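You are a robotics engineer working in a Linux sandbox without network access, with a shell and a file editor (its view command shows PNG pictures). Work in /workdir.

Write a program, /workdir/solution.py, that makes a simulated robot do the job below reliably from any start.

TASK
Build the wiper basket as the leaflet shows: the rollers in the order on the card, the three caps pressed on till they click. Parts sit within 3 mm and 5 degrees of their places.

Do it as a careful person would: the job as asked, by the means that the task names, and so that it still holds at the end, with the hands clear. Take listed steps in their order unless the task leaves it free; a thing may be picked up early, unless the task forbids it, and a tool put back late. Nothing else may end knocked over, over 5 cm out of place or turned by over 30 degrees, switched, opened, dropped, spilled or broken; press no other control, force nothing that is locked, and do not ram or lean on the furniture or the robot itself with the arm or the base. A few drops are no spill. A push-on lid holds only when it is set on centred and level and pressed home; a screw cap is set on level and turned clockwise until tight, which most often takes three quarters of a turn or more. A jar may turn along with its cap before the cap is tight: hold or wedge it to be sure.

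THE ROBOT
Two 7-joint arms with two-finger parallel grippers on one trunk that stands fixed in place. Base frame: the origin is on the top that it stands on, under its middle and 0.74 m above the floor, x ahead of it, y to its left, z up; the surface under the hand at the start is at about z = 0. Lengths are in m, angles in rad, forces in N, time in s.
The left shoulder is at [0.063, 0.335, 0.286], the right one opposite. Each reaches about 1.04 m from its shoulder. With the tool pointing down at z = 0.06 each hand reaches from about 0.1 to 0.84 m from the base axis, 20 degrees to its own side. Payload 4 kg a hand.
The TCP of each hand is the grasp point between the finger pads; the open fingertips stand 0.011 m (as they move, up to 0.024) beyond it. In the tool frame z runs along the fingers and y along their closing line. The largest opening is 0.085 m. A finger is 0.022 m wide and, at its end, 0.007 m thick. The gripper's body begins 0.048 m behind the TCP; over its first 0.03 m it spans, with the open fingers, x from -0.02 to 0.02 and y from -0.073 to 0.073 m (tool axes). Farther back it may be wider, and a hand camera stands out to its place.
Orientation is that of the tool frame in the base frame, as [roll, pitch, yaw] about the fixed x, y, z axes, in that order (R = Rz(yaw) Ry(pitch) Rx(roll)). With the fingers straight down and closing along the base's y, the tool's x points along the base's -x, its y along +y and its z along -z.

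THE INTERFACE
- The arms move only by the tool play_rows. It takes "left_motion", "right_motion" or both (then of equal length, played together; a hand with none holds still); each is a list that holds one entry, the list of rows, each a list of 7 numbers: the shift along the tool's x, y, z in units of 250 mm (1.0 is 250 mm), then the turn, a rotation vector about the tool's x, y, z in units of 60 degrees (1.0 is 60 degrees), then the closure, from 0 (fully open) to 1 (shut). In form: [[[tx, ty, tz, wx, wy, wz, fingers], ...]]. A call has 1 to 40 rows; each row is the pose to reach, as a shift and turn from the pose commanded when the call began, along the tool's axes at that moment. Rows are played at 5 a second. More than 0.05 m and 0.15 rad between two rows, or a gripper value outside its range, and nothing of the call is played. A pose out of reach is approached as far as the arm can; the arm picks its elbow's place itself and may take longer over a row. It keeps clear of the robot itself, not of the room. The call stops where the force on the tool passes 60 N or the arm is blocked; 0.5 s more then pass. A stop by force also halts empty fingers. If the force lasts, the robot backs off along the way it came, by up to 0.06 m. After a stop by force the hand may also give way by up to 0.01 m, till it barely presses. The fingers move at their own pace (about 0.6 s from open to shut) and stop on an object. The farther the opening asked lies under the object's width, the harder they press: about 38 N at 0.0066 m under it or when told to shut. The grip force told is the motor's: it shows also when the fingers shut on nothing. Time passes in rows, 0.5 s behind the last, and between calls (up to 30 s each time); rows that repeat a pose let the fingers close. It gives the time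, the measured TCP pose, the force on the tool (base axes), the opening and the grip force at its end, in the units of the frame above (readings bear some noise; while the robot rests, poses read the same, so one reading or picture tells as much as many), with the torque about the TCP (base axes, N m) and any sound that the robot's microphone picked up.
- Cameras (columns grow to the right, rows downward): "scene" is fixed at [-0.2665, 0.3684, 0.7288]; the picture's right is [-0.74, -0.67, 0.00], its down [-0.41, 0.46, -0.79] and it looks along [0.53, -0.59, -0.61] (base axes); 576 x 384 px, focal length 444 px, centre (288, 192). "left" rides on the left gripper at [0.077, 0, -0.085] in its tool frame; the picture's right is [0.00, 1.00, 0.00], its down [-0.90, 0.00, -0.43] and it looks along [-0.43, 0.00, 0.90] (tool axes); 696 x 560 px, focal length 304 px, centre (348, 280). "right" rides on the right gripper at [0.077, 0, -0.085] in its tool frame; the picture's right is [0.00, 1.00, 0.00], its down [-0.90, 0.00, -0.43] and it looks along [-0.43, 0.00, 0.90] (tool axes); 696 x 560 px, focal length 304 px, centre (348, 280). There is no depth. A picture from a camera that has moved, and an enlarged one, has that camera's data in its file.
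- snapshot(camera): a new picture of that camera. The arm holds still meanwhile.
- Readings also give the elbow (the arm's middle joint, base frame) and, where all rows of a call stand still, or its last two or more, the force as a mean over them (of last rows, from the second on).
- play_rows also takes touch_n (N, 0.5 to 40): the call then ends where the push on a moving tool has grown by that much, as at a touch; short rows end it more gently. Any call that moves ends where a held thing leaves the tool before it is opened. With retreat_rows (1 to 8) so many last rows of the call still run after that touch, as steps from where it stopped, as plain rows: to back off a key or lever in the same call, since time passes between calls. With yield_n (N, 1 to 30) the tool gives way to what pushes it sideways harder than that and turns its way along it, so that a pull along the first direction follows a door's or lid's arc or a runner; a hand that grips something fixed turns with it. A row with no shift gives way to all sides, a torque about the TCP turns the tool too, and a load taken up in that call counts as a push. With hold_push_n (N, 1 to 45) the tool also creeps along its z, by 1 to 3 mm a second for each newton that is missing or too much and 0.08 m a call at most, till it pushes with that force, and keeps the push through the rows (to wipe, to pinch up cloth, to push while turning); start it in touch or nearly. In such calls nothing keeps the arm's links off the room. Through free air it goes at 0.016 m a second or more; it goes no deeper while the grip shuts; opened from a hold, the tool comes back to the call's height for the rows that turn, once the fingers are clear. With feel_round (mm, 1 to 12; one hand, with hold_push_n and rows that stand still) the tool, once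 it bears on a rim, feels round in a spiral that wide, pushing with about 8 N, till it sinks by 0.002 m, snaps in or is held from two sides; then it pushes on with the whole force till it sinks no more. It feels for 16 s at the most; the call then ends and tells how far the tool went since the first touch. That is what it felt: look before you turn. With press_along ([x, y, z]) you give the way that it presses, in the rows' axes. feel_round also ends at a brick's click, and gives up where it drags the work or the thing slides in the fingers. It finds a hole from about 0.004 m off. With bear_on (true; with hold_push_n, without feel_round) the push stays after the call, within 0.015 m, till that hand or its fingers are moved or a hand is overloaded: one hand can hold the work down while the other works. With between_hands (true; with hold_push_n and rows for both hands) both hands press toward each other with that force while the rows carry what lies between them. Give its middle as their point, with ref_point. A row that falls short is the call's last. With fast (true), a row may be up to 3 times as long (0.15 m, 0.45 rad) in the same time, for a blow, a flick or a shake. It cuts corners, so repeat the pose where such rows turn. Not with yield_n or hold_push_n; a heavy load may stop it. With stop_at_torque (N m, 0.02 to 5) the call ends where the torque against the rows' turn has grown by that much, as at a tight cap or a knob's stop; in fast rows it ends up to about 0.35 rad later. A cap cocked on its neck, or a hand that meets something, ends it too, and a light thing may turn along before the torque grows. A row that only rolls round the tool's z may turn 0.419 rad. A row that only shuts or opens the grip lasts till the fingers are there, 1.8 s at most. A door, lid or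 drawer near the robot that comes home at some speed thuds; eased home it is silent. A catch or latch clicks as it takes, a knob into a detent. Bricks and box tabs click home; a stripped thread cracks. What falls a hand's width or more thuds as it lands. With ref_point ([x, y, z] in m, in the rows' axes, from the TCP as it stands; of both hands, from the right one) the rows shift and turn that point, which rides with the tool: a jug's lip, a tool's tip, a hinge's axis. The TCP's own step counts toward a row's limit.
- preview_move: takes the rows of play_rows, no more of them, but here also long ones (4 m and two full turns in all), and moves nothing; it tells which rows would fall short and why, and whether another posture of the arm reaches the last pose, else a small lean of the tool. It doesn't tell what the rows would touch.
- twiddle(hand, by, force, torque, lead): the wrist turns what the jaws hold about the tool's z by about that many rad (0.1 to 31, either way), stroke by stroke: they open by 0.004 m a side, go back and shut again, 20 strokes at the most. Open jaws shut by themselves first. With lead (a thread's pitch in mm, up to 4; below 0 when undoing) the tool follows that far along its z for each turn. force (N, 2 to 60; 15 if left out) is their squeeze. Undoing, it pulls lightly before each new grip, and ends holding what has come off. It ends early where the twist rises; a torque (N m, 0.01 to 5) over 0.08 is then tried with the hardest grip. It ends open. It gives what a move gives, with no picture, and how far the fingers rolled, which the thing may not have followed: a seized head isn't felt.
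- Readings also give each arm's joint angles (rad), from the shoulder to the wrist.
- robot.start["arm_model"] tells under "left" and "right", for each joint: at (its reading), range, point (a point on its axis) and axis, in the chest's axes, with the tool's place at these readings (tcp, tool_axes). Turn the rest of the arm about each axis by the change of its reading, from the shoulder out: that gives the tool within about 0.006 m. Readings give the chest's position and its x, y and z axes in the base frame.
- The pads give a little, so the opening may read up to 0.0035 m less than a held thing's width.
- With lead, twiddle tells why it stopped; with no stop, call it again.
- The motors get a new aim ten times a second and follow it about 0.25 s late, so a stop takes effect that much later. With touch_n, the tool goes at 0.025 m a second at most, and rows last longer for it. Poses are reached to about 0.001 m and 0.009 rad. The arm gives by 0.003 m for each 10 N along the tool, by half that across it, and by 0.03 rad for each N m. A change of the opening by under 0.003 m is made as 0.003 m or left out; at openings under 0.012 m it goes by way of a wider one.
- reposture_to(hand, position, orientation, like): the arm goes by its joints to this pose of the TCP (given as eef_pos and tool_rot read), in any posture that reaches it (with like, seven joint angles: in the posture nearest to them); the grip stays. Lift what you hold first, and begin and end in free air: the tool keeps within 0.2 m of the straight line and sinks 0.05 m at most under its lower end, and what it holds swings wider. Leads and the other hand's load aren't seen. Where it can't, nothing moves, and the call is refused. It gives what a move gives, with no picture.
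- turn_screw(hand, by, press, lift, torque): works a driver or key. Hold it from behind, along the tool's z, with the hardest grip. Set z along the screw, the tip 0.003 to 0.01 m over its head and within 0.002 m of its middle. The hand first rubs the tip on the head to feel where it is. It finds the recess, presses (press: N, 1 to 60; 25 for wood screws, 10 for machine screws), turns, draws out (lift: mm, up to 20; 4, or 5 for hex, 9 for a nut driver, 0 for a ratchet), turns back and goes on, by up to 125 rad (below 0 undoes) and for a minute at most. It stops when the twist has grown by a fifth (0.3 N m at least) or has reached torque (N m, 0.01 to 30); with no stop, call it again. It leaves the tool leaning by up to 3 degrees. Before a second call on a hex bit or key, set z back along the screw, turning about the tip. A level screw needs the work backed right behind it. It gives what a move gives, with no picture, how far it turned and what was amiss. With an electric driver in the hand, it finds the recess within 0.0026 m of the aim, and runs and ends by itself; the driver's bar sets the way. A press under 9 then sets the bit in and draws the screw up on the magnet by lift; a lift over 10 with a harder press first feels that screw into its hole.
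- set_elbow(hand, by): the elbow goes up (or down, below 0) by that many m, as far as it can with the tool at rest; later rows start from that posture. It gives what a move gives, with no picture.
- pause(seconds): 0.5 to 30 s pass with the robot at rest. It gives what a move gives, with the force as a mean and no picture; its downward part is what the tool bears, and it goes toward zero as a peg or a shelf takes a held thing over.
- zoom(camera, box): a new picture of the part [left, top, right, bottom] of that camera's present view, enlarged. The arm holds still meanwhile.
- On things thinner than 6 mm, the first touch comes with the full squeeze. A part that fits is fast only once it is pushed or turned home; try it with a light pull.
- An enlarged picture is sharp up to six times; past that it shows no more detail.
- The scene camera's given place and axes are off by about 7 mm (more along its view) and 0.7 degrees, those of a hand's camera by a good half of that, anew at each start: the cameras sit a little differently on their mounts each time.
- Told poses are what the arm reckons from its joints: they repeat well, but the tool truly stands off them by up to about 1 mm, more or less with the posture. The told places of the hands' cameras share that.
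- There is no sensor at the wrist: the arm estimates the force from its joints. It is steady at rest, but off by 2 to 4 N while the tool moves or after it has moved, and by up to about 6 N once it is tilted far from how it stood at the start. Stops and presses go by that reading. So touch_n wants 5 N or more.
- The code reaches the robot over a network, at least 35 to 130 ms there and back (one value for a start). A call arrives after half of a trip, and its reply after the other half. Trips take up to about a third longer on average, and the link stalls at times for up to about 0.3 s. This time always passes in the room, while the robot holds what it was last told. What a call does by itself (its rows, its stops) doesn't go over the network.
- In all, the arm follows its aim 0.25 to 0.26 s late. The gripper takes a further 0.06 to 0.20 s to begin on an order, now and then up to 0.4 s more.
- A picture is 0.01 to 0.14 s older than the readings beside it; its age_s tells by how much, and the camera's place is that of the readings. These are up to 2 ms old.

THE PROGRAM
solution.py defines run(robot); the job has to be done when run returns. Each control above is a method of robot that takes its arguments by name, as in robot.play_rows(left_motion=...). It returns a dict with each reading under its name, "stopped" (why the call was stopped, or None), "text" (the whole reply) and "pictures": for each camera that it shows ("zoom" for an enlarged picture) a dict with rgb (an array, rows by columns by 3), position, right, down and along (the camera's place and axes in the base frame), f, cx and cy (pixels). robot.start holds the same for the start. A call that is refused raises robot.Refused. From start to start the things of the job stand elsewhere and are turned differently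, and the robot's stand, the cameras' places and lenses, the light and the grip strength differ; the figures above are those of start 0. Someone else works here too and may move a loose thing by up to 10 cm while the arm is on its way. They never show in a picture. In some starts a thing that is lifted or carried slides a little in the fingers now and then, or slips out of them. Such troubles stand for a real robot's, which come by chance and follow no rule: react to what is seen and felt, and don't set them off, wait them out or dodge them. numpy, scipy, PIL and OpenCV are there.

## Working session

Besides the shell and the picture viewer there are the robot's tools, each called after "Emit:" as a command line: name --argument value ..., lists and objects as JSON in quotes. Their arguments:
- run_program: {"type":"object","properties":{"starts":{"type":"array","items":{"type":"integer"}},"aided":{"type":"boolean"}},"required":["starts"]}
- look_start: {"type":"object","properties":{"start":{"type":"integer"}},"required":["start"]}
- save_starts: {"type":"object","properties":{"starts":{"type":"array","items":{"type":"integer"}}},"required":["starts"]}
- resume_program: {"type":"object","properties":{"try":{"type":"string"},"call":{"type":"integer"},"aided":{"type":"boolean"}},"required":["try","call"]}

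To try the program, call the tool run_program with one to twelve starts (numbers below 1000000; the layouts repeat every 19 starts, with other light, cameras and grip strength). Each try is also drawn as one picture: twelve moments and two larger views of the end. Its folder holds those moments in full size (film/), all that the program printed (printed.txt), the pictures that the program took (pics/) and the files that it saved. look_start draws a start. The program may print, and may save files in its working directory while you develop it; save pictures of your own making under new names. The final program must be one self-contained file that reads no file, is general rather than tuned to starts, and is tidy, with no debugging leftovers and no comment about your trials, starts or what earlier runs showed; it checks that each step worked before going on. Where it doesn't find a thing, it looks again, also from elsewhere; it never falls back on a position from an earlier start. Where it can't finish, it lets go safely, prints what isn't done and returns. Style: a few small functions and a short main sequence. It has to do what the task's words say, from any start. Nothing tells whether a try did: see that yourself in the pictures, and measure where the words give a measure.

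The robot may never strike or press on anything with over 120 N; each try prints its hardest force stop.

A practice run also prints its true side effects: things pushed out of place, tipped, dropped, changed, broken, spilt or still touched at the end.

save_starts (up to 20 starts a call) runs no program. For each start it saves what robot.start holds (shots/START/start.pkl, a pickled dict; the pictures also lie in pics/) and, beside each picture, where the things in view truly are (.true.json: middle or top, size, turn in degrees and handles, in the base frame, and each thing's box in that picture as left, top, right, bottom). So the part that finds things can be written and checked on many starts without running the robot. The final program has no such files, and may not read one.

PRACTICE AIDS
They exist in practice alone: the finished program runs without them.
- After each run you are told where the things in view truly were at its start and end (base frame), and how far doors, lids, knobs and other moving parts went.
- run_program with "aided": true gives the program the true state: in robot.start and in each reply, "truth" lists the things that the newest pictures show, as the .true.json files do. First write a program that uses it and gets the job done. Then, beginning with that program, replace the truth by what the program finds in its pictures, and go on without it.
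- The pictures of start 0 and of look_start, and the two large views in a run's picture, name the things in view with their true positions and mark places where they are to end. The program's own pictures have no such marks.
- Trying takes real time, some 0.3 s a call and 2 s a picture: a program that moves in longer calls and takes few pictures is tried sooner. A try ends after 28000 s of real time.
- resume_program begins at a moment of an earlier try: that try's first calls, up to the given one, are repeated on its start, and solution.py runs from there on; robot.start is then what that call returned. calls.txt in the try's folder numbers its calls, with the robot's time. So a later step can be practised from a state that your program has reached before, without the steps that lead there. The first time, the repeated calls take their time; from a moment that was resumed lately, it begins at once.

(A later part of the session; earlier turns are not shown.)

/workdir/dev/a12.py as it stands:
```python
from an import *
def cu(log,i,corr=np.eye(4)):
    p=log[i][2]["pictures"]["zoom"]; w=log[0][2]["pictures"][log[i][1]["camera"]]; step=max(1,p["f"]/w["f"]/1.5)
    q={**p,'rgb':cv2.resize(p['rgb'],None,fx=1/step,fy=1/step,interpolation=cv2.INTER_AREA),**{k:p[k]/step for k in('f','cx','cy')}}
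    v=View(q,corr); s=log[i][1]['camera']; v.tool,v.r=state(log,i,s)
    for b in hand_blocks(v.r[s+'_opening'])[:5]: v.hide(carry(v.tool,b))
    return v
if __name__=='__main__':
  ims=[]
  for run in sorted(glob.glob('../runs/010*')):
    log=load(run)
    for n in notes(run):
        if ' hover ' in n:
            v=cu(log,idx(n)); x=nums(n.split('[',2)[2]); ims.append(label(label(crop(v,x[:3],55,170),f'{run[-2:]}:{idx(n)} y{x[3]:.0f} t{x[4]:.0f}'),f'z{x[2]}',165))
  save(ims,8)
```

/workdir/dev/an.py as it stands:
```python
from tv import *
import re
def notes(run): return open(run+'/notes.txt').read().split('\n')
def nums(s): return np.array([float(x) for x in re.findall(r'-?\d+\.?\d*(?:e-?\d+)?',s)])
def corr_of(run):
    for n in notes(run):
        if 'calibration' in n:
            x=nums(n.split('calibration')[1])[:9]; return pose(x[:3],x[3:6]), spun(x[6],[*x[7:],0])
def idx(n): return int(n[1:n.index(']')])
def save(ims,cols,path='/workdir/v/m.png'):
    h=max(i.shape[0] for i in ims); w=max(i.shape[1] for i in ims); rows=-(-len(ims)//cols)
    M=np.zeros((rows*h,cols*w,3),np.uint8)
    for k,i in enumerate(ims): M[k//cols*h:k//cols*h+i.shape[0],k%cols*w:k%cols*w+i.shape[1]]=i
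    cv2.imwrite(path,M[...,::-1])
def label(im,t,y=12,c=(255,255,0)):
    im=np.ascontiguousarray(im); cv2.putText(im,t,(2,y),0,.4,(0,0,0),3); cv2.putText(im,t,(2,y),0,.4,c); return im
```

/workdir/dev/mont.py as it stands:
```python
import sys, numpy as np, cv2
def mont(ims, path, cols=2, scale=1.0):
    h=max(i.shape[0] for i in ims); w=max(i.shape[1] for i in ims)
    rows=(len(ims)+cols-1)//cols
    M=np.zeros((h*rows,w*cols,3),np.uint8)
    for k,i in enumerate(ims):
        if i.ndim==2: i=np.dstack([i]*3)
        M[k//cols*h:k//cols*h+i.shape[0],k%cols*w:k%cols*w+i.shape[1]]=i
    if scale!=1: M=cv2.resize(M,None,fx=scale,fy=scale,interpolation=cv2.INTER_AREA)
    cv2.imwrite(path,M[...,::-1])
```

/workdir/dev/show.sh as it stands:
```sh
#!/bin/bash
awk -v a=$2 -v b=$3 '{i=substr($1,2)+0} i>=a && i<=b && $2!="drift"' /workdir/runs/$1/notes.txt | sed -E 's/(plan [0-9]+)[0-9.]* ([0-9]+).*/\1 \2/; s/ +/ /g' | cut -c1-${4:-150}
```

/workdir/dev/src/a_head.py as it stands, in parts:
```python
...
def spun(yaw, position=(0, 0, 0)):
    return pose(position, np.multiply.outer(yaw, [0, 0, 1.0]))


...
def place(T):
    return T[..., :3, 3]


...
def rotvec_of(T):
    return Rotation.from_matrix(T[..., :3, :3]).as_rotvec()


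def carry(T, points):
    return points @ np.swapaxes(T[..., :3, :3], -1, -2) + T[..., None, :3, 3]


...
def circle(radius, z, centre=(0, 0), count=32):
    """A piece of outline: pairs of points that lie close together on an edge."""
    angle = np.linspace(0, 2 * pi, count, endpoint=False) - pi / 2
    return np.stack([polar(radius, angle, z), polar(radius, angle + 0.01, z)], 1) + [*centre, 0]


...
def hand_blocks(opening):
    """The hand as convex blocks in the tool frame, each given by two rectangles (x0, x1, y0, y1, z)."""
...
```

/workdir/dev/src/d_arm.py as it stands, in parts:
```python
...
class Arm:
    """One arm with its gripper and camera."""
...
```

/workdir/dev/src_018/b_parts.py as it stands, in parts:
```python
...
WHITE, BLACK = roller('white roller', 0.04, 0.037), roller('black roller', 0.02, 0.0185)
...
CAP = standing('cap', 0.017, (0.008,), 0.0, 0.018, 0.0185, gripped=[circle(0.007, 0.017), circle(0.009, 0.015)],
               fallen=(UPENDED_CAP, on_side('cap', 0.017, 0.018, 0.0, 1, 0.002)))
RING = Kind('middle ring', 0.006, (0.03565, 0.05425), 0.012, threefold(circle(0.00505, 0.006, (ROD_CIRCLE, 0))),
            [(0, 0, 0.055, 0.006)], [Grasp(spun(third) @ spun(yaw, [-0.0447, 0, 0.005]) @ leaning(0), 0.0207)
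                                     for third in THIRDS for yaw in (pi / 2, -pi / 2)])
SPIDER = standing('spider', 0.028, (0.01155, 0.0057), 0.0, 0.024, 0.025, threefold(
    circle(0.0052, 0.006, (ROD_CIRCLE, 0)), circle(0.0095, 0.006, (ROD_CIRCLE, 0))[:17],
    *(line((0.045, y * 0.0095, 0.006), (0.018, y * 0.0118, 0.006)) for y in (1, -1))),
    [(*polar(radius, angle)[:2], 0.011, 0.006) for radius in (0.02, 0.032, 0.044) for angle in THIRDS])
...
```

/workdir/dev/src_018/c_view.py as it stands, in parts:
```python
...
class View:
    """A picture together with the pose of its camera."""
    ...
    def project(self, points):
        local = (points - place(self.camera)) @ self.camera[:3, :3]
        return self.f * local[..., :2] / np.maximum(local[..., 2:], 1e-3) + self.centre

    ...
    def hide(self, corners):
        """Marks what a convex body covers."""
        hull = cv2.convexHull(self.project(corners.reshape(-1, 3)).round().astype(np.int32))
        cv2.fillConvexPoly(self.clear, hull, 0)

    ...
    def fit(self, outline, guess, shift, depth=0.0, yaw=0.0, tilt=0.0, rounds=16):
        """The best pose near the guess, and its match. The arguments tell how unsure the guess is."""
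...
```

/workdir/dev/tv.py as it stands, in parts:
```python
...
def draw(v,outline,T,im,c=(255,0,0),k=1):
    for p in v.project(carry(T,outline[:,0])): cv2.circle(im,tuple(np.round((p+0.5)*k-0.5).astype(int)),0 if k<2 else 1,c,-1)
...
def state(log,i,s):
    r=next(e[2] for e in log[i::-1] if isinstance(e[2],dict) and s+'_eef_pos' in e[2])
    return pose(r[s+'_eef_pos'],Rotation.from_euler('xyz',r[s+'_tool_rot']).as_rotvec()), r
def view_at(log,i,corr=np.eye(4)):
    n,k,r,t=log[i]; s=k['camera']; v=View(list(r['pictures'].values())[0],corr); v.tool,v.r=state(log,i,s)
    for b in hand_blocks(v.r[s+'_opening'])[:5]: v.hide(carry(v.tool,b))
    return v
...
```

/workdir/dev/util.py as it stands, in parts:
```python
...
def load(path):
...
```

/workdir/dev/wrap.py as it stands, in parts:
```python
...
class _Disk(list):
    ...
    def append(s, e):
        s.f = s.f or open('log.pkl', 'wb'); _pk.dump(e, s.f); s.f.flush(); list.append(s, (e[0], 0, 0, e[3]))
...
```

View /workdir/v/m.png

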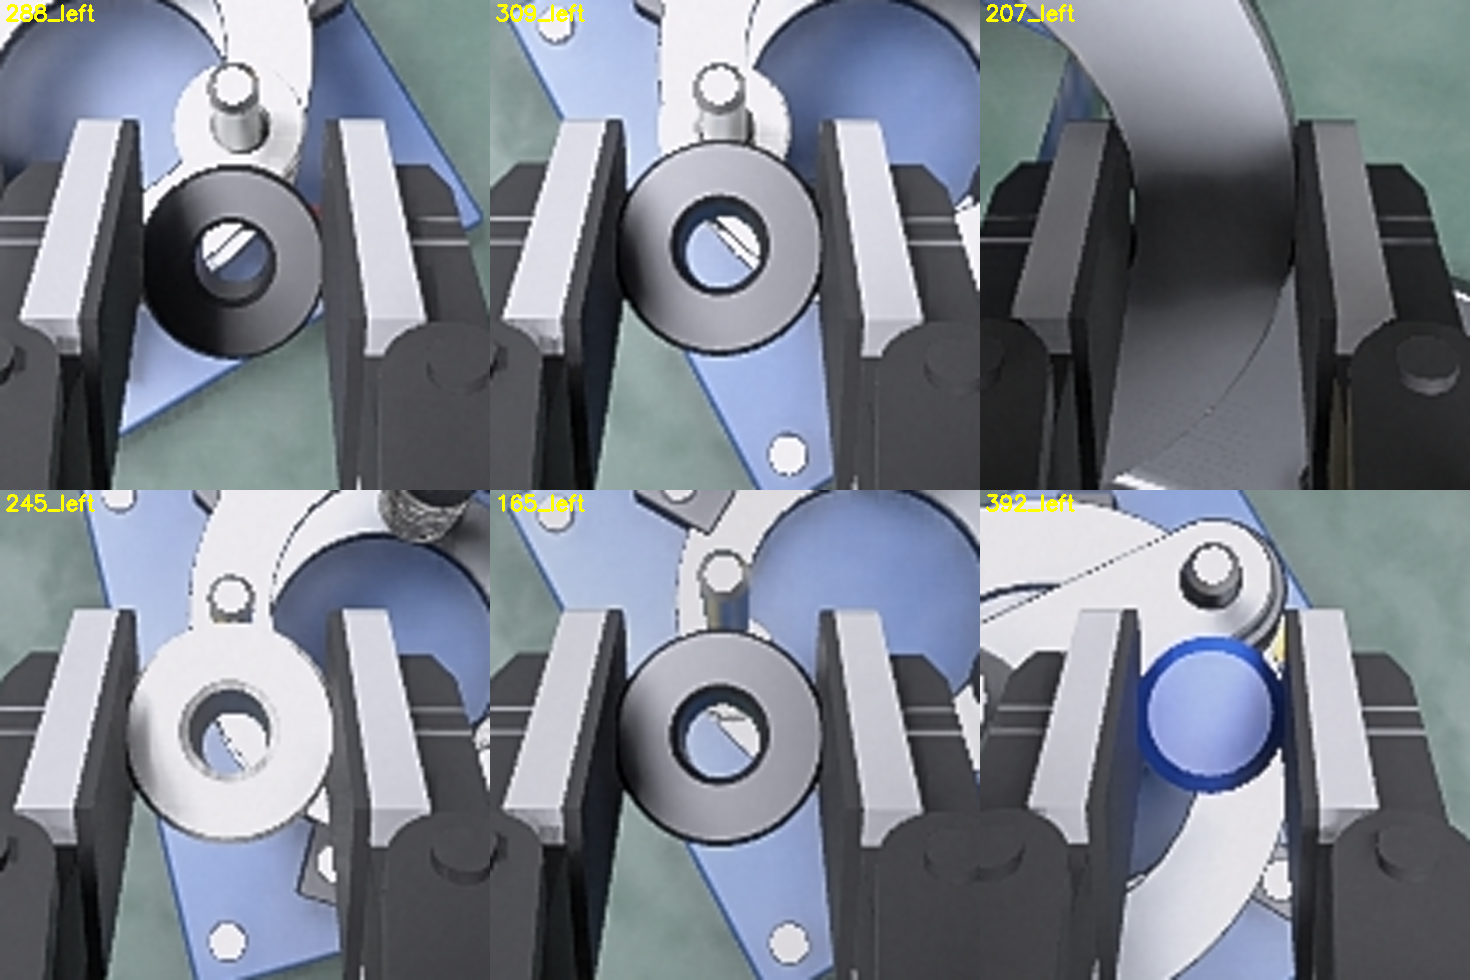

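Emit:
run_program --starts '[214]'

```text
start 214: the program ran to its end; ended at 749 s after 417 calls; force stops 0; side effects: none; picture: runs/020_start214/film.png
truly, at the start (base frame, m): short black roller middle [0.168, 0.078, 0.014], turned -85.0 degrees; long white roller middle [0.277, 0.56, 0.024], turned -98.0 degrees; long white roller middle [0.265, 0.505, 0.024], turned -98.0 degrees; short black roller middle [0.168, 0.022, 0.014], turned -85.0 degrees; long white roller middle [0.261, 0.446, 0.024], turned -98.0 degrees; short black roller middle [0.177, -0.037, 0.014], turned -85.0 degrees; long white roller middle [0.33, 0.551, 0.024], turned -98.0 degrees; short black roller middle [0.222, 0.081, 0.014], turned -85.0 degrees; short black roller middle [0.23, 0.023, 0.014], turned -85.0 degrees; long white roller middle [0.326, 0.493, 0.024], turned -98.0 degrees; long white roller middle [0.315, 0.438, 0.024], turned -98.0 degrees; short black roller middle [0.232, -0.033, 0.014], turned -85.0 degrees; middle ring middle [0.45, 0.446, 0.015], turned -86.0 degrees; drive spider middle [0.385, -0.006, 0.014], turned -75.0 degrees; blue retaining cap middle [0.431, -0.108, 0.009], turned 89.0 degrees; blue retaining cap middle [0.468, -0.078, 0.009], turned -94.0 degrees
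truly, at the end (base frame, m): long white roller middle [0.337, 0.191, 0.126], turned -29.0 degrees; long white roller middle [0.337, 0.269, 0.106], turned -111.0 degrees; long white roller middle [0.337, 0.191, 0.04], turned -128.0 degrees; short black roller middle [0.337, 0.269, 0.136], turned -11.0 degrees; middle ring middle [0.36, 0.231, 0.083], turned 150.0 degrees; drive spider middle [0.371, 0.23, 0.16], turned -90.0 degrees; blue retaining cap middle [0.405, 0.23, 0.162], turned 148.0 degrees; blue retaining cap middle [0.337, 0.269, 0.162], turned 13.0 degrees; blue retaining cap middle [0.337, 0.191, 0.162], turned 52.0 degrees
done True injected 0 set down 1 troubles 2 MB 298
```

```bash
cd /workdir/dev; grep -n "TROUBLE\|EVENT\|set down\|felt\|seated" ../runs/020_start214/notes.txt | cut -c1-160; ./show.sh 020_start214 235 290 170 | grep -v "plan"; grep -h " aim " ../runs/020_start214/notes.txt | sed -E 's/ +/ /g'
```

```text
45:[54] seated 0.4523
123:[206] TROUBLE the fingers missed the black roller
159:[277]   EVENT play_rows 516.2  stopped in row 4 (left hand): the held thing left the tool; the commanded pose is now the measured o
160:[277] TROUBLE the part slipped from the fingers
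171:[294] set down True [0.3668 0.6255 0.026 ] [-0.0014  0.0002  0.012 ]
202:[349]   EVENT play_rows 647.4  stopped in row 1 (left hand): it sank and bears again, or is held from two sides; the commanded pose
203:[349] felt [-0.8 -0.7  2. ]
208:[359]   EVENT play_rows 658.9 snap None
219:[376]   EVENT play_rows 686.6  stopped in row 1 (left hand): it sank and bears again, or is held from two sides; the commanded pose
220:[376] felt [-0.3  1.1  0.2]
222:[380] seated 0.6367
227:[388]   EVENT play_rows 699.4 snap None
237:[406]   EVENT play_rows 731.8 snap stopped in row 1 (left hand): the force on the tool changed by as much as was asked; the commanded p
[236] confirm black roller False [ 0.2308 -0.0328 0.004 ] 0.0 0.6283
[238] confirm black roller True [ 0.2308 -0.033 0.004 ] 0.0 0.4586
[240] gripped 0.0227
[246] aim 0.7167 [ 0.7 -0.5 1.9] [0.2 0.5 0. ] base [ 0.15 -0.14] 0.0227 fits 0.7167 0.717
[248] lowered [ 0.6 -0.1 1.8] -0.0 True
[254] confirm black roller False [ 0.1765 -0.0365 0.004 ] 0.0 0.6305
[256] confirm black roller True [ 0.1764 -0.0376 0.004 ] 0.0 0.4532
[258] gripped 0.0227
[264] aim 0.7869 [ 0.8 -1.3 0.6] [1. 1.6 0. ] base [ 1.69 -0.1 ] 0.0227 fits 0.7869 0.7871
[266] lowered [ 1.6 -0. 0.9] -0.0 True
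[272] confirm white roller False [0.2768 0.5602 0.004 ] 0.0 0.713
[274] confirm white roller True [0.277 0.5601 0.004 ] 0.0 0.7278
[276] gripped 0.0227
[277] EVENT play_rows 516.2 stopped in row 4 (left hand): the held thing left the tool; the commanded pose is now the measured o
[277] TROUBLE the part slipped from the fingers
[281] loose c(420,-162)0.75 c(430,-108)0.75 c(467,-79)0.75 s(374,-9)0.79 fw(254,537)0.37
[284] confirm fallen white roller False [0.2546 0.5329 0.004 ] -1.7295 0.5516
[286] confirm fallen white roller True [0.2552 0.5323 0.004 ] -1.7408 0.5105
[289] gripped 0.024
[49] aim 0.7572 [-1. -1. 1.4] [-0.6 0.9 -0. ] base [ 0.01 -0.78] 0.0237 fits 0.7572 0.7572
[69] aim 0.6414 [-0.3 -0.3 1.7] [ 0.2 0.2 -0. ] base [0.54 0.49] 0.024 fits 0.6414 0.6412
[85] aim 0.5979 [-0. -0.2 3. ] [ 0.8 -0.8 0. ] base [ 0.22 -0.38] 0.024 fits 0.5979 0.5983
[104] aim 0.5674 [ 0.2 -0.3 1.9] [-0. -0.2 -0. ] base [ 0.15 -0.03] 0.0237 fits 0.5674 0.5677
[122] aim 0.8123 [ 0.4 -0.4 1.4] [ 0.3 0.4 -0. ] base [1.47 0.34] 0.024 fits 0.8123 0.8123
[141] aim 0.7822 [-0.2 -1.2 0.1] [-0.1 0.5 -0. ] base [ 0.21 -0.23] 0.0232 fits 0.7822 0.782
[159] aim 0.6238 [-0.7 -0.4 -0. ] [ 0.7 -0.4 0.7] base [0.72 0.03] 0.0208 fits 0.6238 0.6238
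[176] aim 0.5983 [ 0.6 -0.6 1.7] [-0.7 0.1 -0. ] base [ 0.65 -0.72] 0.0237 fits 0.5983 0.5984
[193] aim 0.5856 [ 0.4 -0.6 2.8] [-0.5 -0.3 -0. ] base [ 0.75 -0.61] 0.0232 fits 0.5856 0.5859
[226] aim 0.7622 [ 1.4 -0.8 3.4] [-0. 0.1 0. ] base [-0.24 -0.1 ] 0.0227 fits 0.7622 0.763
[246] aim 0.7167 [ 0.7 -0.5 1.9] [0.2 0.5 0. ] base [ 0.15 -0.14] 0.0227 fits 0.7167 0.717
[264] aim 0.7869 [ 0.8 -1.3 0.6] [1. 1.6 0. ] base [ 1.69 -0.1 ] 0.0227 fits 0.7869 0.7871
[312] aim 0.5005 [ 1.3 -0.5 -2.4] [-0.3 -0.3 0. ] base [ 0.44 -0.89] 0.024 fits 0.5005 0.5023
[328] aim 0.7649 [-1.1 0.3 -0.9] [ 0.5 -0.4 0.3] base [1.12 0.09] 0.0237 fits 0.7649 0.7648
[346] aim 0.7033 [-0.2 1.1 0.3] [0. 0. 0.] base [-0.02 -0.75] 0.0176 fits 0.7033 0.7034
[373] aim 0.7378 [ 2.4 0.5 -0. ] [-0. 0. 0.] base [-0.01 0.24] 0.0179 fits 0.7378 0.7378
[404] aim 0.7567 [ 0.3 -0.5 -0.5] [-0. 0. 0.] base [ 0.66 -0.93] 0.0176 fits 0.7567 0.7568
```

```bash
cd /workdir/dev; cat tv.py | head -40; cat ../runs/019_start214/pics/288_left.json; cat > t.py <<'E'
from a12 import *
import json
run='../runs/020_start214'; log=load(run); corr,base=corr_of(run); st=log[0][2]
class R:
    Refused=Exception; start=st
arm=Arm(R,'left')
def pic(n):
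    j=json.load(open(f'../runs/019_start214/pics/{n}.json')); return j
print(pic('288_left').keys())
E
python3 t.py
```

```text
from util import *
exec(lib())
import time
np.set_printoptions(suppress=True, linewidth=200, precision=3)
names={'white roller':'long white roller','black roller':'short black roller','cap':'blue retaining cap','middle ring':'middle ring','spider':'drive spider'}
def views(run):
    log=load(run); out=[]; last={}
    for n,k,r,t in log:
        if isinstance(r,dict) and 'left_eef_pos' in r: last=r
        if n=='snapshot' and k['camera']!='scene':
            s=k['camera']; v=View(r['pictures'][s])
            T=pose(last[s+'_eef_pos'],Rotation.from_euler('xyz',last[s+'_tool_rot']).as_rotvec())
            for b in hand_blocks(last[s+'_opening'])[:5]: v.hide(carry(T,b))
            v.tool=T; out.append(v)
    return out
def draw(v,outline,T,im,c=(255,0,0),k=1):
    for p in v.project(carry(T,outline[:,0])): cv2.circle(im,tuple(np.round((p+0.5)*k-0.5).astype(int)),0 if k<2 else 1,c,-1)
if __name__=='__main__':
  for L in range(10):
    vs=views(f'../runs/006_start{19+L}'); row=[]
    for v in vs:
        t=time.time()
        f=v.search(BASE,[0.3,v.tool[1,3]],0.4,4)
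        f=sorted(f,key=lambda x:-x[1])
        if not f: row.append('none'); continue
        T,m=v.fit(BASE.outline,f[0][0],0.003,0.008,0.03,0.01)
        row.append('(%.3f %.3f %.3f y%4.0f m%.2f>%.2f n%.2f)'%(*place(T),np.degrees(yaw_of(T)),f[0][1],m,f[1][1] if len(f)>1 else 0))
    print(L,' '.join(row),'%.1f'%(time.time()-t))

def state(log,i,s):
    r=next(e[2] for e in log[i::-1] if isinstance(e[2],dict) and s+'_eef_pos' in e[2])
    return pose(r[s+'_eef_pos'],Rotation.from_euler('xyz',r[s+'_tool_rot']).as_rotvec()), r
def view_at(log,i,corr=np.eye(4)):
    n,k,r,t=log[i]; s=k['camera']; v=View(list(r['pictures'].values())[0],corr); v.tool,v.r=state(log,i,s)
    for b in hand_blocks(v.r[s+'_opening'])[:5]: v.hide(carry(v.tool,b))
    return v
def crop(v,point,half,size=300):
    c=v.project(np.array(point)); return cv2.resize(cv2.getRectSubPix(np.float32(v.rgb),(2*half,2*half),tuple(map(float,c))),(size,size),interpolation=cv2.INTER_CUBIC).clip(0,255).astype(np.uint8)
{"position": [0.35, 0.2926, 0.3183], "right": [-0.866, 0.5, -0.0034], "down": [0.4854, 0.839, -0.2461], "along": [-0.1201, -0.2147, -0.9692], "f": 303.7, "cx": 348.0, "cy": 280.0, "age_s": 0.052}dict_keys(['position', 'right', 'down', 'along', 'f', 'cx', 'cy', 'age_s'])
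```

```bash
cd /workdir/dev; cat > t.py <<'E'
from a12 import *
import json
run='../runs/020_start214'; log=load(run); corr,base=corr_of(run); st=log[0][2]
class R:
    Refused=Exception; start=st
arm=Arm(R,'left')
def pic(n,op=.0227):
    j=json.load(open(f'../runs/019_start214/pics/{n}.json')); j['rgb']=cv2.imread(f'../runs/019_start214/pics/{n}.png')[...,::-1]
    v=View(j,corr); v.tool=v.told@inv(arm.mount)
    for b in hand_blocks(op)[:5]: v.hide(carry(v.tool,b))
    return v
ims=[]
for n in ('288_left','309_left'):
    v=pic(n); kind=BLACK; g=kind.grasps[0]; guess=v.tool@inv(g.pose); outline=np.concatenate(kind.gripped)
    unsure=np.array([0.001,0.002,0,0.02])
    for sc in (1,4,np.array([4,4,0,10])):
        T,m=v.fit(outline,guess,*(sc*unsure),rounds=25); ch=inv(guess)@T
        print(n,sc,'%.2f'%m,1000*place(ch),np.degrees(rotvec_of(ch)),'foot z',T[2,3])
        k=5; im=cv2.resize(v.rgb,None,fx=k,fy=k,interpolation=cv2.INTER_CUBIC); draw(v,outline,T,im,k=k); ims.append(im[290*k:390*k,295*k:395*k])
save(ims,3)
E
python3 t.py
```

```text
288_left 1 0.54 [-0.49   1.083 -6.496] [ 0.011 -2.348  0.007] foot z 0.1699642499524013
288_left 4 0.60 [  1.388   0.588 -10.976] [-1.034 -7.331  0.017] foot z 0.16547434272773423
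288_left [ 4  4  0 10] 0.60 [  1.387   0.588 -10.976] [-1.037 -7.33   0.017] foot z 0.16547473176416203
309_left 1 0.82 [0.438 0.75  0.8  ] [ 0.006 -0.391  0.001] foot z 0.17715029406954103
309_left 4 0.82 [0.439 0.748 0.934] [-0.009 -0.413  0.001] foot z 0.1772849765313905
309_left [ 4  4  0 10] 0.82 [0.453 0.748 0.935] [-0.007 -0.455  0.001] foot z 0.17728617957795675
```

View /workdir/v/m.png

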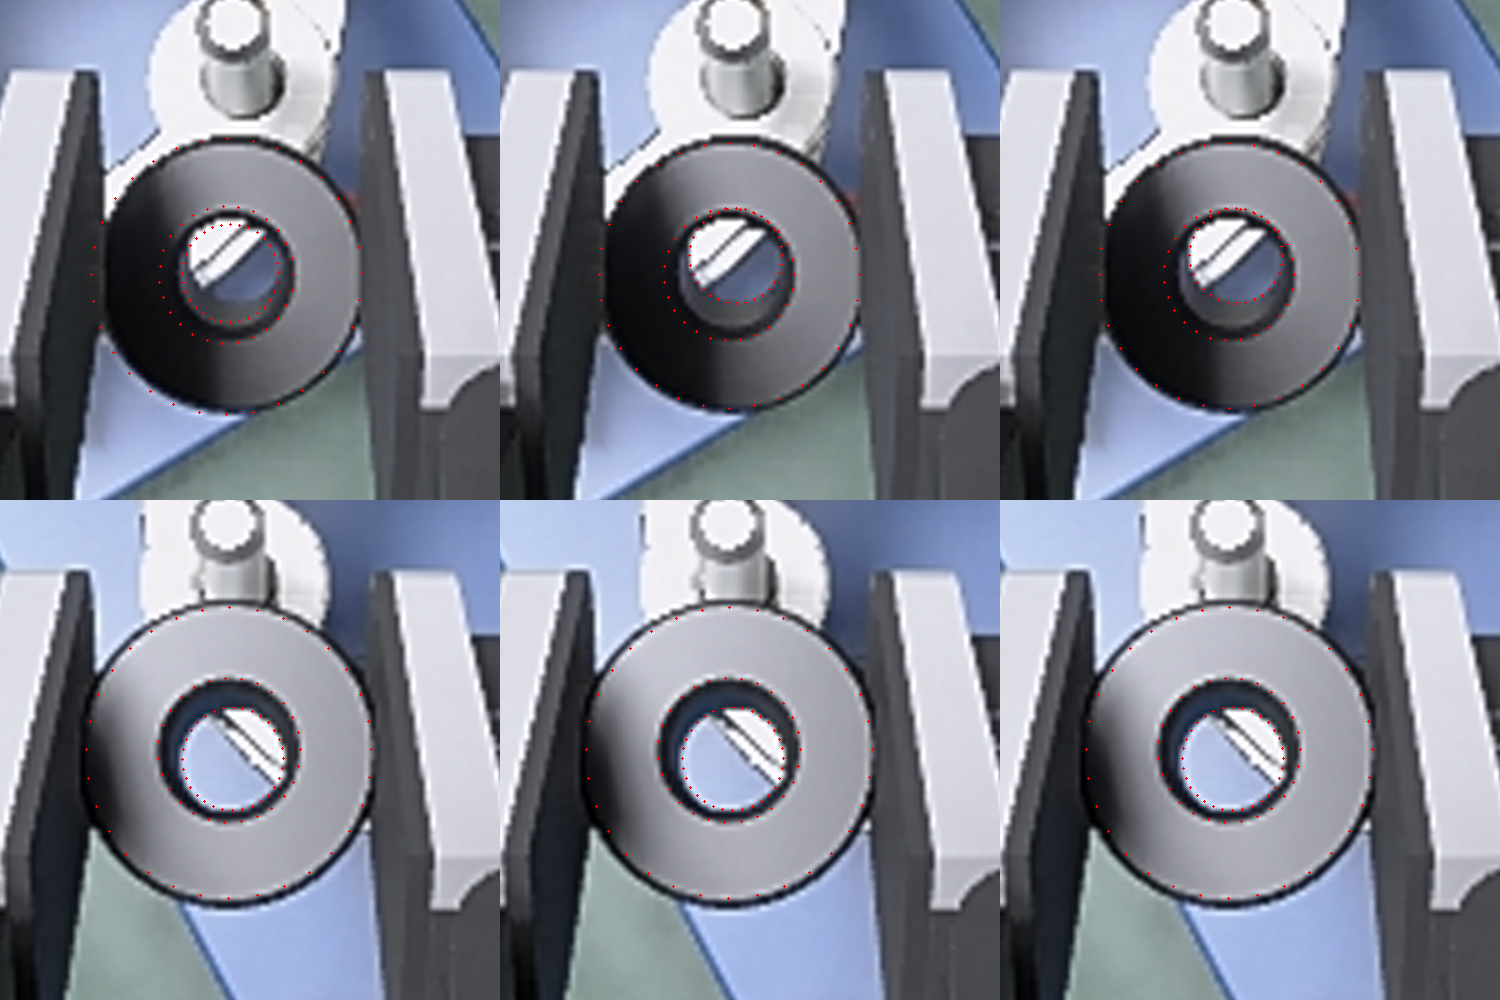

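```bash
cd /workdir/dev; cat > t.py <<'E'
from an import *
D=[]
for run in sorted(glob.glob('../runs/0*')):
    try: N=notes(run)
    except: continue
    for k,n in enumerate(N):
        if ' aim ' in n and 'fits' in n:
            x=nums(n.split('aim')[1]); d=x[-1]-x[-2]; D.append(d)
            if abs(d)>0.015 or norm(x[1:4])>5 or norm(x[4:7])>3.5:
                kind=next(m for m in N[k::-1] if 'confirm' in m).split('confirm')[1].split('[')[0]
                nxt=[re.sub(r'\s+',' ',m)[:50] for m in N[k+1:k+5] if any(w in m for w in('lowered','felt','TROUBLE','seated'))]
                print(run[8:11],run[17:],idx(n),kind[:14],x[1:4],x[4:7],x[-2:].round(2),' | '.join(m.split('] ',1)[1] for m in nxt))
D=np.array(D); print(len(D),np.percentile(D,[0,1,50,90,97,99,100]))
E
python3 t.py | cut -c1-210; grep -h seated ../runs/01[678]*/notes.txt | awk '{print $3}' | sort -n | tr '\n' ' '
```

```text
011 76 162  middle ring T [-1.4  0.8 -0.3] [-0.2 -0.9 -1.3] [0.56 0.57] lowered [-0.4 1.1 0.6] -0.0 True
011 83 258  white roller  [ 1.1 -0.8  0.7] [-0.1 -2.2  0. ] [0.51 0.54] lowered [-0.7 -0.3 0.9] -0.0 True
011 83 357  black roller  [0.3 0.2 0.7] [0.3 0.8 0. ] [0.68 0.7 ] lowered [0.6 0. 4.2] -0.0 True
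011 85 416  spider True  [-0.4  1.3  0.9] [-5.1 -0.6  5.3] [0.81 0.81] lowered [ 0.1 -0.3 0.6] -0.0 True
011 86 300  black roller  [ 0.4 -3.6 -0.4] [ 3.8 -0.3  0. ] [0.75 0.76] lowered [ 0.8 -0.4 -0.6] -0.0 True
016 105 170  middle ring T [ 0.   3.2 -3.9] [0.4 3.  4.2] [0.42 0.6 ] lowered [1.2 0.9 0.9] -0.0 True
016 106 104  white roller  [ 0.2 -0.3 -0. ] [-0.1  1.2  0. ] [0.36 0.38] lowered [-0.3 0.6 -0. ] -0.0 True
016 106 252  black roller  [0.2 0.4 0.5] [-0.   0.4 -0. ] [0.63 0.65] lowered [ 0.1 -0.5 0.4] -0.0 True
016 106 276  white roller  [0.1 0.4 0.2] [-0.1 -1.7  0. ] [0.37 0.39] lowered [-0.5 0.4 0.1] -0.0 True
016 161 120  white roller  [ 1.8 -0.6 -1.6] [0.5 0.1 0. ] [0.45 0.48] lowered [-0.3 0.4 -1.3] -0.0 False | seated 0.6527
016 161 256  black roller  [ 0.1 -0.2  5.6] [0.8 0.1 0. ] [0.65 0.66] lowered [-0.5 -0.5 5.4] -0.0 True | felt [-1.5 -1. 4.8] | lowered [-1.2 -1.2 4.8] -0.0 True
016 174 235  black roller  [-1.1  0.1  3. ] [ 1.   0.1 -0. ] [0.59 0.61] lowered [ 0.2 -0.6 2.7] -0.0 True
016 84 159  middle ring T [-1.4  1.8 -5.1] [-0.4  3.4  4. ] [0.33 0.63] lowered [0.4 0.1 0.7] -0.0 True
016 84 263  black roller  [0.1 0.2 6.1] [ 0.2 -0.7 -0. ] [0.71 0.72] lowered [-0.5 0. 5.6] -0.0 True | felt [-0.6 -1. 3.2] | lowered [-0.5 -1. 2.5] -0.0 True
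017 83 110  white roller  [ 1.   0.1 -1.9] [-0.2  0.8 -0. ] [0.42 0.46] lowered [ 0.6 0.6 -1.3] -0.0 True
017 87 219  middle ring T [-2.5  1.   8.1] [  0.4 -11.5  -1.1] [0.33 0.65] lowered [ 0.9 -0.2 1.1] -0.0 True
017 87 289  black roller  [ 0.1 -0.7  2.9] [-0.   0.2 -0. ] [0.65 0.67] lowered [ 0.1 -0.9 2.6] -0.0 True
017 89 377  black roller  [ 0.8 -1.  22.3] [ 0.8 -3.4 -0. ] [0.43 0.6 ] lowered [-1.1 1.4 45.6] -0.0 True | felt [ 0.6 1.3 35.5] | lowered [ 0.7 1.4 35.5] -0.0 True
017 89 387  black roller  [-1.6 -2.9 -0.2] [-0.4  0.7 -0. ] [0.14 0.24] TROUBLE the black roller sits badly in the f
018 203 265  white roller  [-0.2 -1.6  1.4] [-0.4  0.  -0. ] [0.54 0.55] lowered [ 0.9 -0.1 1.2] -0.0 True
018 206 265  white roller  [-1.2 -0.2  0.4] [0.8 0.5 0. ] [0.48 0.52] lowered [ 0.1 -0.3 0.3] -0.0 True
018 208 234  black roller  [-0.9  0.1  5.3] [1.4 0.3 0. ] [0.57 0.57] lowered [-0.8 -0.4 5.1] -0.0 True | felt [-1.3 -1.2 4.9] | lowered [-1.3 -1.3 4.9] -0.0 True
625 [-0.013 -0.001  0.     0.002  0.014  0.035  0.325]
0.4473 0.4586 0.4765 0.4797 0.4907 0.4972 0.4978 0.5012 0.5104 0.5258 0.5356 0.5395 0.5399 0.5406 0.5526 0.5571 0.5638 0.566 0.5674 0.5683 0.5781 0.5804 0.5886 0.6065 0.6089 0.6094 0.6237 0.629 0.64 0.6405 0.6408 0.6421 0.6435 0.6461 0.6527 0.6536 0.6775 
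```

```bash
cd /workdir/dev; cat util.py; cat > am.py <<'E'
# collects aim pictures: view, guess, true depth change
from a12 import *
out=[]
K={'white roller':WHITE,'black roller':BLACK,'cap':CAP,'spider':SPIDER,'middle ring':RING}
for run in sorted(glob.glob('../runs/01[678]*')+glob.glob('../runs/020*')):
    try: N=notes(run); log=load(run); corr,base=corr_of(run)
    except Exception as e: continue
    for k,n in enumerate(N):
        if ' aim ' in n and 'fits' in n:
            x=nums(n.split('aim')[1]); j=next(j for j in range(k,0,-1) if 'confirm' in N[j]); c=N[j]
            name=c.split('confirm ')[1].split(' True')[0]
            if name not in K or any(' aim ' in m for m in N[j:k]): continue
            g=next(m for m in N[j:] if 'gripped' in m); y=nums(c.split('True')[1])
            i=idx(n); v=view_at(log,i,corr); s=log[i][1]['camera']; Tg=state(log,idx(g),s)[0]
            held=inv(Tg)@spun(y[3],y[:3]); low=N[k+1]
            z=nums(low.split('lowered')[1])[2] if 'lowered' in low and 'True' in low else np.nan
            c0=v.project(place(v.tool@held)+[0,0,K[name].height]).round().astype(int)
            out.append(dict(run=run[8:],i=i,name=name,pic={**log[i][2]['pictures'][s],'rgb':cv2.imencode('.png',v.rgb)[1]},corr=corr,tool=v.tool,op=v.r[s+'_opening'],held=held,true=x[3]-z,was=x))
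import pickle; pickle.dump(out,open('am.pkl','wb')); print(len(out))
for name in K:
    t=np.array([o['true'] for o in out if o['name']==name]); w=np.array([o['was'][3] for o in out if o['name']==name]); print(name,len(t),np.nanpercentile(t,[0,5,50,95,100]),np.nanpercentile(w-t,[0,5,50,95,100]))
E
python3 am.py
```

```text
import pickle, glob, cv2, numpy as np
from mont import mont
def load(path):
    f = open(path + '/log.pkl', 'rb'); log = pickle.load(f)
    if isinstance(log, tuple):
        log = [log]
        while f.peek(1): log.append(pickle.load(f))
    for name, kw, r, t in log:
        if isinstance(r, dict) and r.get('pictures'):
            for p in r['pictures'].values():
                p['rgb'] = cv2.imdecode(np.frombuffer(p['rgb'], np.uint8), cv2.IMREAD_COLOR)
    return log
import json
def pic(path):
    p = json.load(open(path + '.json')); p['rgb'] = cv2.imread(path + '.png')[..., ::-1].copy(); return p
def lib(*names):
    return ''.join(open(f).read() for f in sorted(glob.glob('/workdir/dev/src/*.py')) if not names or f.split('/')[-1][0] in names)
def truth(layout):
    out = []
    for f in glob.glob(f'/workdir/shots/{layout}/pics/*.true.json'):
        for t in json.load(open(f))['things']:
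            if not any(t['name'] == o['name'] and t['centre'] == o['centre'] for o in out): out.append(t)
    return out
def scatter(sets, title, w=420, h=340):
    im = np.full((h, w, 3), 255, np.uint8); P = np.concatenate([np.c_[x, y] for x, y, c in sets]); lo, hi = P.min(0), P.max(0)
    for t in np.linspace(0, 1, 6):
        v = lo + t * (hi - lo); x, y = int(45 + t * (w - 60)), int(h - 25 - t * (h - 50))
        cv2.line(im, (x, 25), (x, h - 25), (225,) * 3); cv2.line(im, (45, y), (w - 15, y), (225,) * 3)
        cv2.putText(im, '%.3g' % v[0], (x - 14, h - 8), 0, .38, (0, 0, 0)); cv2.putText(im, '%.3g' % v[1], (2, y + 4), 0, .38, (0, 0, 0))
    for x, y, c in sets:
        for p in (np.c_[x, y] - lo) / (hi - lo): cv2.circle(im, (int(45 + p[0] * (w - 60)), int(h - 25 - p[1] * (h - 50))), 2, c, -1)
    cv2.putText(im, title, (50, 15), 0, .5, (0, 0, 0)); return im
516
white roller 188 [-3.9 -0.3  0.1  0.5  0.6] [-1.7  0.1  1.4  2.6  3.7]
black roller 191 [-102.1     -1.085    0.1      0.5      1.8  ] [ -1.5   -0.9    0.35   2.8  104.  ]
cap 78 [-15.3   -10.2    -9.1    -1.915  -1.1  ] [-0.4  1.4  8.5 11.  15.9]
spider 27 [-0.8  -0.54  0.3   1.04  1.7 ] [-1.2  -1.07  0.3   1.28  1.7 ]
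middle ring 32 [-5.8   -3.535 -1.3   -0.42   7.   ] [0.    0.255 1.25  1.99  3.2  ]
```

```bash
cd /workdir/dev; cat > t.py <<'E'
from an import *
for run in sorted(glob.glob('../runs/018*')):
    N=notes(run); row=[]
    for k,n in enumerate(N):
        if 'confirm cap True' in n:
            seq=[]
            for m in N[k+1:]:
                if 'confirm' in m: break
                if 'lowered' in m: seq.append('L%s%s'%(nums(m.split('lowered')[1])[:3],'t' if 'True' in m else '-'))
                if 'felt' in m: seq.append('F%s'%nums(m.split('felt')[1])[:3])
                if 'snap' in m and 'EVENT' in m: seq.append('snap')
                if ' press ' in m: seq.append('P%d'%nums(m.split('press')[1])[0])
            print(run[-3:],re.sub(r' +',' ',' '.join(seq)))
E
python3 t.py | cut -c1-120
```

```text
200 snap L[-1.1 -0.4 1.1]t P30
200 snap L[0.3 0.7 2.7]t P30
200 snap L[ 0.2 -0.2 1.1]t P30
201 L[-0.8 -0.4 8.6]t F[-0.3 -0.6 1.5] L[-0.2 -0.6 1.5]t P30 snap P45
201 L[ 0.7 -0.6 2.1]t P30 snap P45
201 L[ 0.7 -0.2 9.7]t F[ 0.7 -0.3 2.3] snap L[0.8 0. 1.1]t P30
202 L[-0.8 0.5 1.8]t P30 snap P45
202 L[-0.2 0.2 9.6]t F[-0.4 0.1 2.4] L[-0.3 0.1 2.3]t P30 snap P45
202 L[-0.8 0.1 2.3]t P30 snap P45
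203 L[ 0.4 -0.7 2.2]t P30 snap P45
203 L[1.1 0.1 1.9]t P30 snap P45
203 L[ 0.5 -0.3 -0.4]t P30 snap P45
205 L[-0.8 0.2 9.1]t F[-0.8 -0.1 2. ] snap L[-1. -0.4 0.7]t P30
205 L[ 0.6 -0.3 2.8]t P30 P45 snap P45
205 L[ 0.9 -0.3 2.1]t P30 snap P45
206 L[-0.5 -0.8 2.9]t P30 snap P45
206 L[-0.5 -0. 11. ]t F[-0.9 -0.5 3.6] snap L[-0.4 -0.5 2.6]t P30
206 L[ 0.4 -0.5 10.9]t F[ 0.1 -0.2 2.9] snap L[0.1 0.2 1.7]t P30
207 L[-0.7 0.1 2.7]t P30 snap P45
207 L[ 0.1 -0.2 9.8]t F[ 0. -1.1 2.6] L[ 0.1 -0.8 2.6]t P30 P45 snap P45
207 L[-0.5 0.5 10.5]t F[-0.7 0.2 2.9] L[-0.7 0.2 2.5]t P30 snap P45
208 
208 L[-0.8 -0.6 3.1]t P30 snap P45
208 snap L[ 0.1 -0.1 1.3]t P30
208 L[ 0.2 -0.3 2.1]t P30 snap P45
209 snap L[-0.3 0.4 1.7]t P30
209 snap L[0. 0.6 0.7]t P30
209 snap L[0.4 0.1 2.3]t P30
210 L[-0.2 0.1 2.5]t P30 snap P45
210 L[ 0.6 -0.5 1.4]t P30 snap P45
210 L[ 0.4 -0.2 9.6]t F[ 0.1 -0.5 2. ] L[ 0.1 -0.6 2. ]t P30 snap P45
211 L[ 0.1 -1.6 10.4]t F[-0.2 -1.7 2.7] L[-0.2 -1.6 2.7]t P30 snap P45
211 L[ 0.6 -0. 9.9]t F[0.9 0.5 2.3] L[0.9 0.5 2.2]t P30 snap P45
211 L[ 1. -0.7 9.4]t F[ 0.8 -0.4 2. ] snap L[ 0.9 -0. 0.3]t P30
```

```bash
cd /workdir/dev; cat > am2.py <<'E'
from a12 import *
import pickle,json,sys
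D=pickle.load(open('am.pkl','rb'))
K={'white roller':WHITE,'black roller':BLACK,'cap':CAP,'spider':SPIDER,'middle ring':RING}
def vw(o):
    v=View({**o['pic'],'rgb':cv2.imdecode(o['pic']['rgb'],1)},o['corr'])
    for b in hand_blocks(o['op'])[:5]: v.hide(carry(o['tool'],b))
    return v
def work(o):
    kind=K[o['name']]; v=vw(o); guess=o['tool']@o['held']; turned=kind.details is not None; R={}
    outs={'A':np.concatenate(kind.gripped or [kind.outline])}
    if 'roller' in o['name']: outs['B']=np.concatenate([*kind.gripped,circle(.012,kind.height-.001)])
    unsure=np.array([0.001, 0.002, 0.02 * turned, 0.02 * (kind is not CAP)])
    for key,ol in outs.items():
        for sc in (1,4):
            T,m=v.fit(ol,guess,*(sc*unsure),rounds=25); ch=inv(guess)@T; R[key,sc]=np.r_[m,1000*place(ch),np.degrees(rotvec_of(ch))]
    return R
if __name__=='__main__':
    from multiprocessing import Pool
    with Pool(2) as p: R=p.map(work,D)
    pickle.dump(R,open('am2.pkl','wb'))
E
time OMP_NUM_THREADS=1 python3 am2.py; cat > t.py <<'E'
from am2 import *
R=pickle.load(open('am2.pkl','rb'))
for name in ('white roller','black roller'):
  for key in 'AB':
    for sc in (1,4):
        I=[k for k,o in enumerate(D) if o['name']==name and abs(o['true'])<3]; X=np.array([R[k][key,sc] for k in I]); t=np.array([D[k]['true'] for k in I])
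        print(name,key,sc,'m',np.percentile(X[:,0],[0,5,50]),'dz',np.percentile(X[:,3]-t,[0,5,50,95,100]),'tilt',np.percentile(norm(X[:,4:6],axis=1),[50,95,100]),'xy',np.percentile(norm(X[:,1:3],axis=1),[50,95,100]))
for o,r in zip(D,R):
    a,b=r['A',1],r['A',4]
    if b[0]>a[0]+.02 or norm(a[1:4]-b[1:4])>4: print(o['run'],o['i'],o['name'],'%.1f'%o['true'],a.round(2)[:6],b.round(2)[:6])
E
python3 t.py
```

```text
white roller A 1 m [0.36  0.493 0.597] dz [-1.909 -0.05   1.439  2.538  3.624] tilt [0.46  1.268 2.064] xy [0.895 1.887 2.926]
white roller A 4 m [0.383 0.499 0.597] dz [-6.699  0.043  1.734  3.154  3.993] tilt [0.556 4.915 8.115] xy [0.902 3.052 5.77 ]
white roller B 1 m [0.356 0.47  0.58 ] dz [-2.895 -1.663 -0.363  1.432  3.14 ] tilt [0.509 1.207 2.718] xy [0.918 1.902 3.005]
white roller B 4 m [0.367 0.471 0.581] dz [-5.492 -2.344 -0.427  1.746  3.607] tilt [0.584 4.823 7.729] xy [0.953 3.045 5.072]
black roller A 1 m [0.485 0.564 0.705] dz [-1.419 -0.909  0.304  2.663  5.135] tilt [0.483 1.791 2.401] xy [0.872 1.801 2.897]
black roller A 4 m [0.487 0.568 0.708] dz [-1.556 -0.899  0.45   3.528  8.239] tilt [0.587 2.496 5.667] xy [0.887 1.84  2.913]
black roller B 1 m [0.498 0.53  0.669] dz [-2.611 -0.883  0.4    1.604  2.321] tilt [0.553 1.767 2.538] xy [0.886 1.806 2.923]
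black roller B 4 m [0.502 0.53  0.669] dz [-2.232 -0.927  0.502  1.722  3.057] tilt [0.654 2.669 5.5  ] xy [0.866 1.839 2.931]
016_start105 170 middle ring -4.8 [ 0.42  0.33  2.78 -1.37 -1.71 -0.98] [ 0.6  -0.01  3.26 -3.93  0.45  2.99]
016_start105 276 white roller 0.4 [ 0.55 -0.09 -0.96  1.28 -0.22  0.24] [ 0.54 -5.22 -2.45  2.05 -2.39  7.76]
016_start106 104 white roller 0.0 [ 0.36  0.2  -0.33 -0.96 -0.06  1.42] [ 0.38 -2.5   0.71 -1.95  1.92  5.44]
016_start106 252 black roller 0.1 [0.63 0.14 0.46 0.27 0.12 0.24] [ 0.66  2.04 -0.27 -0.37 -2.13 -5.25]
016_start106 276 white roller 0.1 [ 0.37  0.15  0.35 -0.83 -0.5  -1.72] [ 0.39  0.67  2.15 -6.6   1.55 -2.1 ]
016_start161 120 white roller nan [ 0.45  1.84 -0.57 -0.19  0.41 -0.14] [ 0.48  1.81  1.99 -4.15  4.36  0.19]
016_start174 235 black roller 0.3 [ 0.59 -1.15  0.11  2.49  1.01 -0.07] [ 0.6  -1.02  0.01  8.54  0.58  0.5 ]
016_start84 159 middle ring -5.8 [ 0.34 -2.99  2.3   0.58 -2.2   2.2 ] [ 0.63 -1.42  1.78 -5.08 -0.46  3.46]
017_start83 110 white roller -0.6 [ 0.42  0.97  0.1  -1.82 -0.11  0.77] [ 0.46 -0.72 -2.2  -5.74 -3.73  3.56]
017_start83 340 black roller 0.2 [ 0.56 -0.55 -0.27 -0.92  0.16 -0.31] [ 0.56 -0.98  0.1   4.68  1.39  0.54]
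017_start87 219 middle ring 7.0 [ 0.31 -2.53  0.64  1.03  1.37 -1.07] [  0.65  -2.54   0.98   8.07   0.42 -11.5 ]
017_start87 289 black roller 0.3 [ 0.65  0.15 -0.65  3.26 -0.08  0.25] [ 0.67  0.21 -0.77  7.38  0.16  0.33]
017_start89 210 white roller 0.2 [ 0.46 -0.04  0.    1.39  0.36  0.68] [ 0.46  0.17 -0.19 -3.21 -0.13  1.25]
017_start89 293 white roller -3.5 [ 0.57  0.79  0.67 -1.02  1.55 -1.56] [ 0.58 -3.61  0.65 -1.34  1.61  4.82]
017_start89 377 black roller -23.3 [ 0.43 -0.22 -0.69  2.67 -0.03 -1.83] [ 0.6   0.82 -1.02 22.06  0.85 -3.43]
018_start200 263 white roller -0.2 [ 0.56 -0.17 -1.    2.04  0.01  0.2 ] [ 0.57 -4.64 -1.43  2.94 -0.6   6.73]
018_start206 265 white roller 0.1 [ 0.48 -1.22 -0.14  0.35  0.78  0.56] [ 0.52 -4.42 -0.    0.41  0.98  5.22]
real	2m30.304s
user	4m46.436s
sys	0m2.033s
```

```bash
cd /workdir/dev; cat > t.py <<'E'
from am2 import *
R=pickle.load(open('am2.pkl','rb'))
for o,r in zip(D,R):
    if ('B',1) not in r: continue
    a,b=r['B',1],r['B',4]
    if b[0]>a[0]+.015 or norm(a[1:4])>4: print(o['run'],o['i'],o['name'],'%.1f'%o['true'],a.round(2)[:6],b.round(2)[:6])
run='../runs/020_start214'; log=load(run); corr,base=corr_of(run); st=log[0][2]
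class Rb:
    Refused=Exception; start=st
arm=Arm(Rb,'left')
j=json.load(open(f'../runs/019_start214/pics/288_left.json')); j['rgb']=cv2.imencode('.png',cv2.imread(f'../runs/019_start214/pics/288_left.png')[...,::-1])[1]
o=dict(pic=j,corr=corr,op=.0227,name='black roller',held=inv(BLACK.grasps[0].pose)); o['tool']=View({**j,'rgb':np.zeros((2,2,3))}).told@inv(arm.mount)
for k,v in work(o).items(): print(k,v.round(2))
E
python3 t.py
```

```text
016_start106 252 black roller 0.1 [ 0.58  0.2   0.38 -1.06  0.36  0.31] [ 0.61  2.02 -0.3  -1.2  -1.74 -5.22]
016_start161 120 white roller nan [ 0.43  1.52 -0.56 -1.39  0.42 -0.31] [ 0.46  1.57  2.18 -5.77  4.44  0.17]
017_start83 110 white roller -0.6 [ 0.4   0.41  0.91 -0.32  0.16  0.6 ] [ 0.44 -0.8  -2.18 -6.09 -3.82  2.88]
017_start89 293 white roller -3.5 [ 0.55  0.68  0.74 -4.42  1.53 -1.51] [ 0.56 -3.84  0.57 -5.36  1.34  4.99]
017_start89 377 black roller -23.3 [ 0.52  0.15 -0.79 14.16 -0.12 -2.16] [ 0.58  0.45 -0.41 18.71  2.62 -2.61]
017_start90 323 black roller -3.8 [ 0.75 -0.43  1.05 -4.33 -0.52  0.04] [ 0.75 -0.42  1.03 -4.83 -0.65  0.04]
020_start214 226 black roller 1.8 [ 0.73  1.37 -0.8   3.71 -0.1   0.19] [ 0.73  1.37 -0.83  4.09 -0.23  0.17]
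('A', 1) [ 0.54 -0.49  1.08 -6.5   0.01 -2.35  0.01]
('A', 4) [  0.6    1.39   0.59 -10.98  -1.03  -7.33   0.02]
('B', 1) [  0.53  -0.28   1.14 -10.4    0.8   -2.09   0.01]
('B', 4) [  0.6    1.51   0.65 -12.81  -0.08  -7.38   0.02]
```

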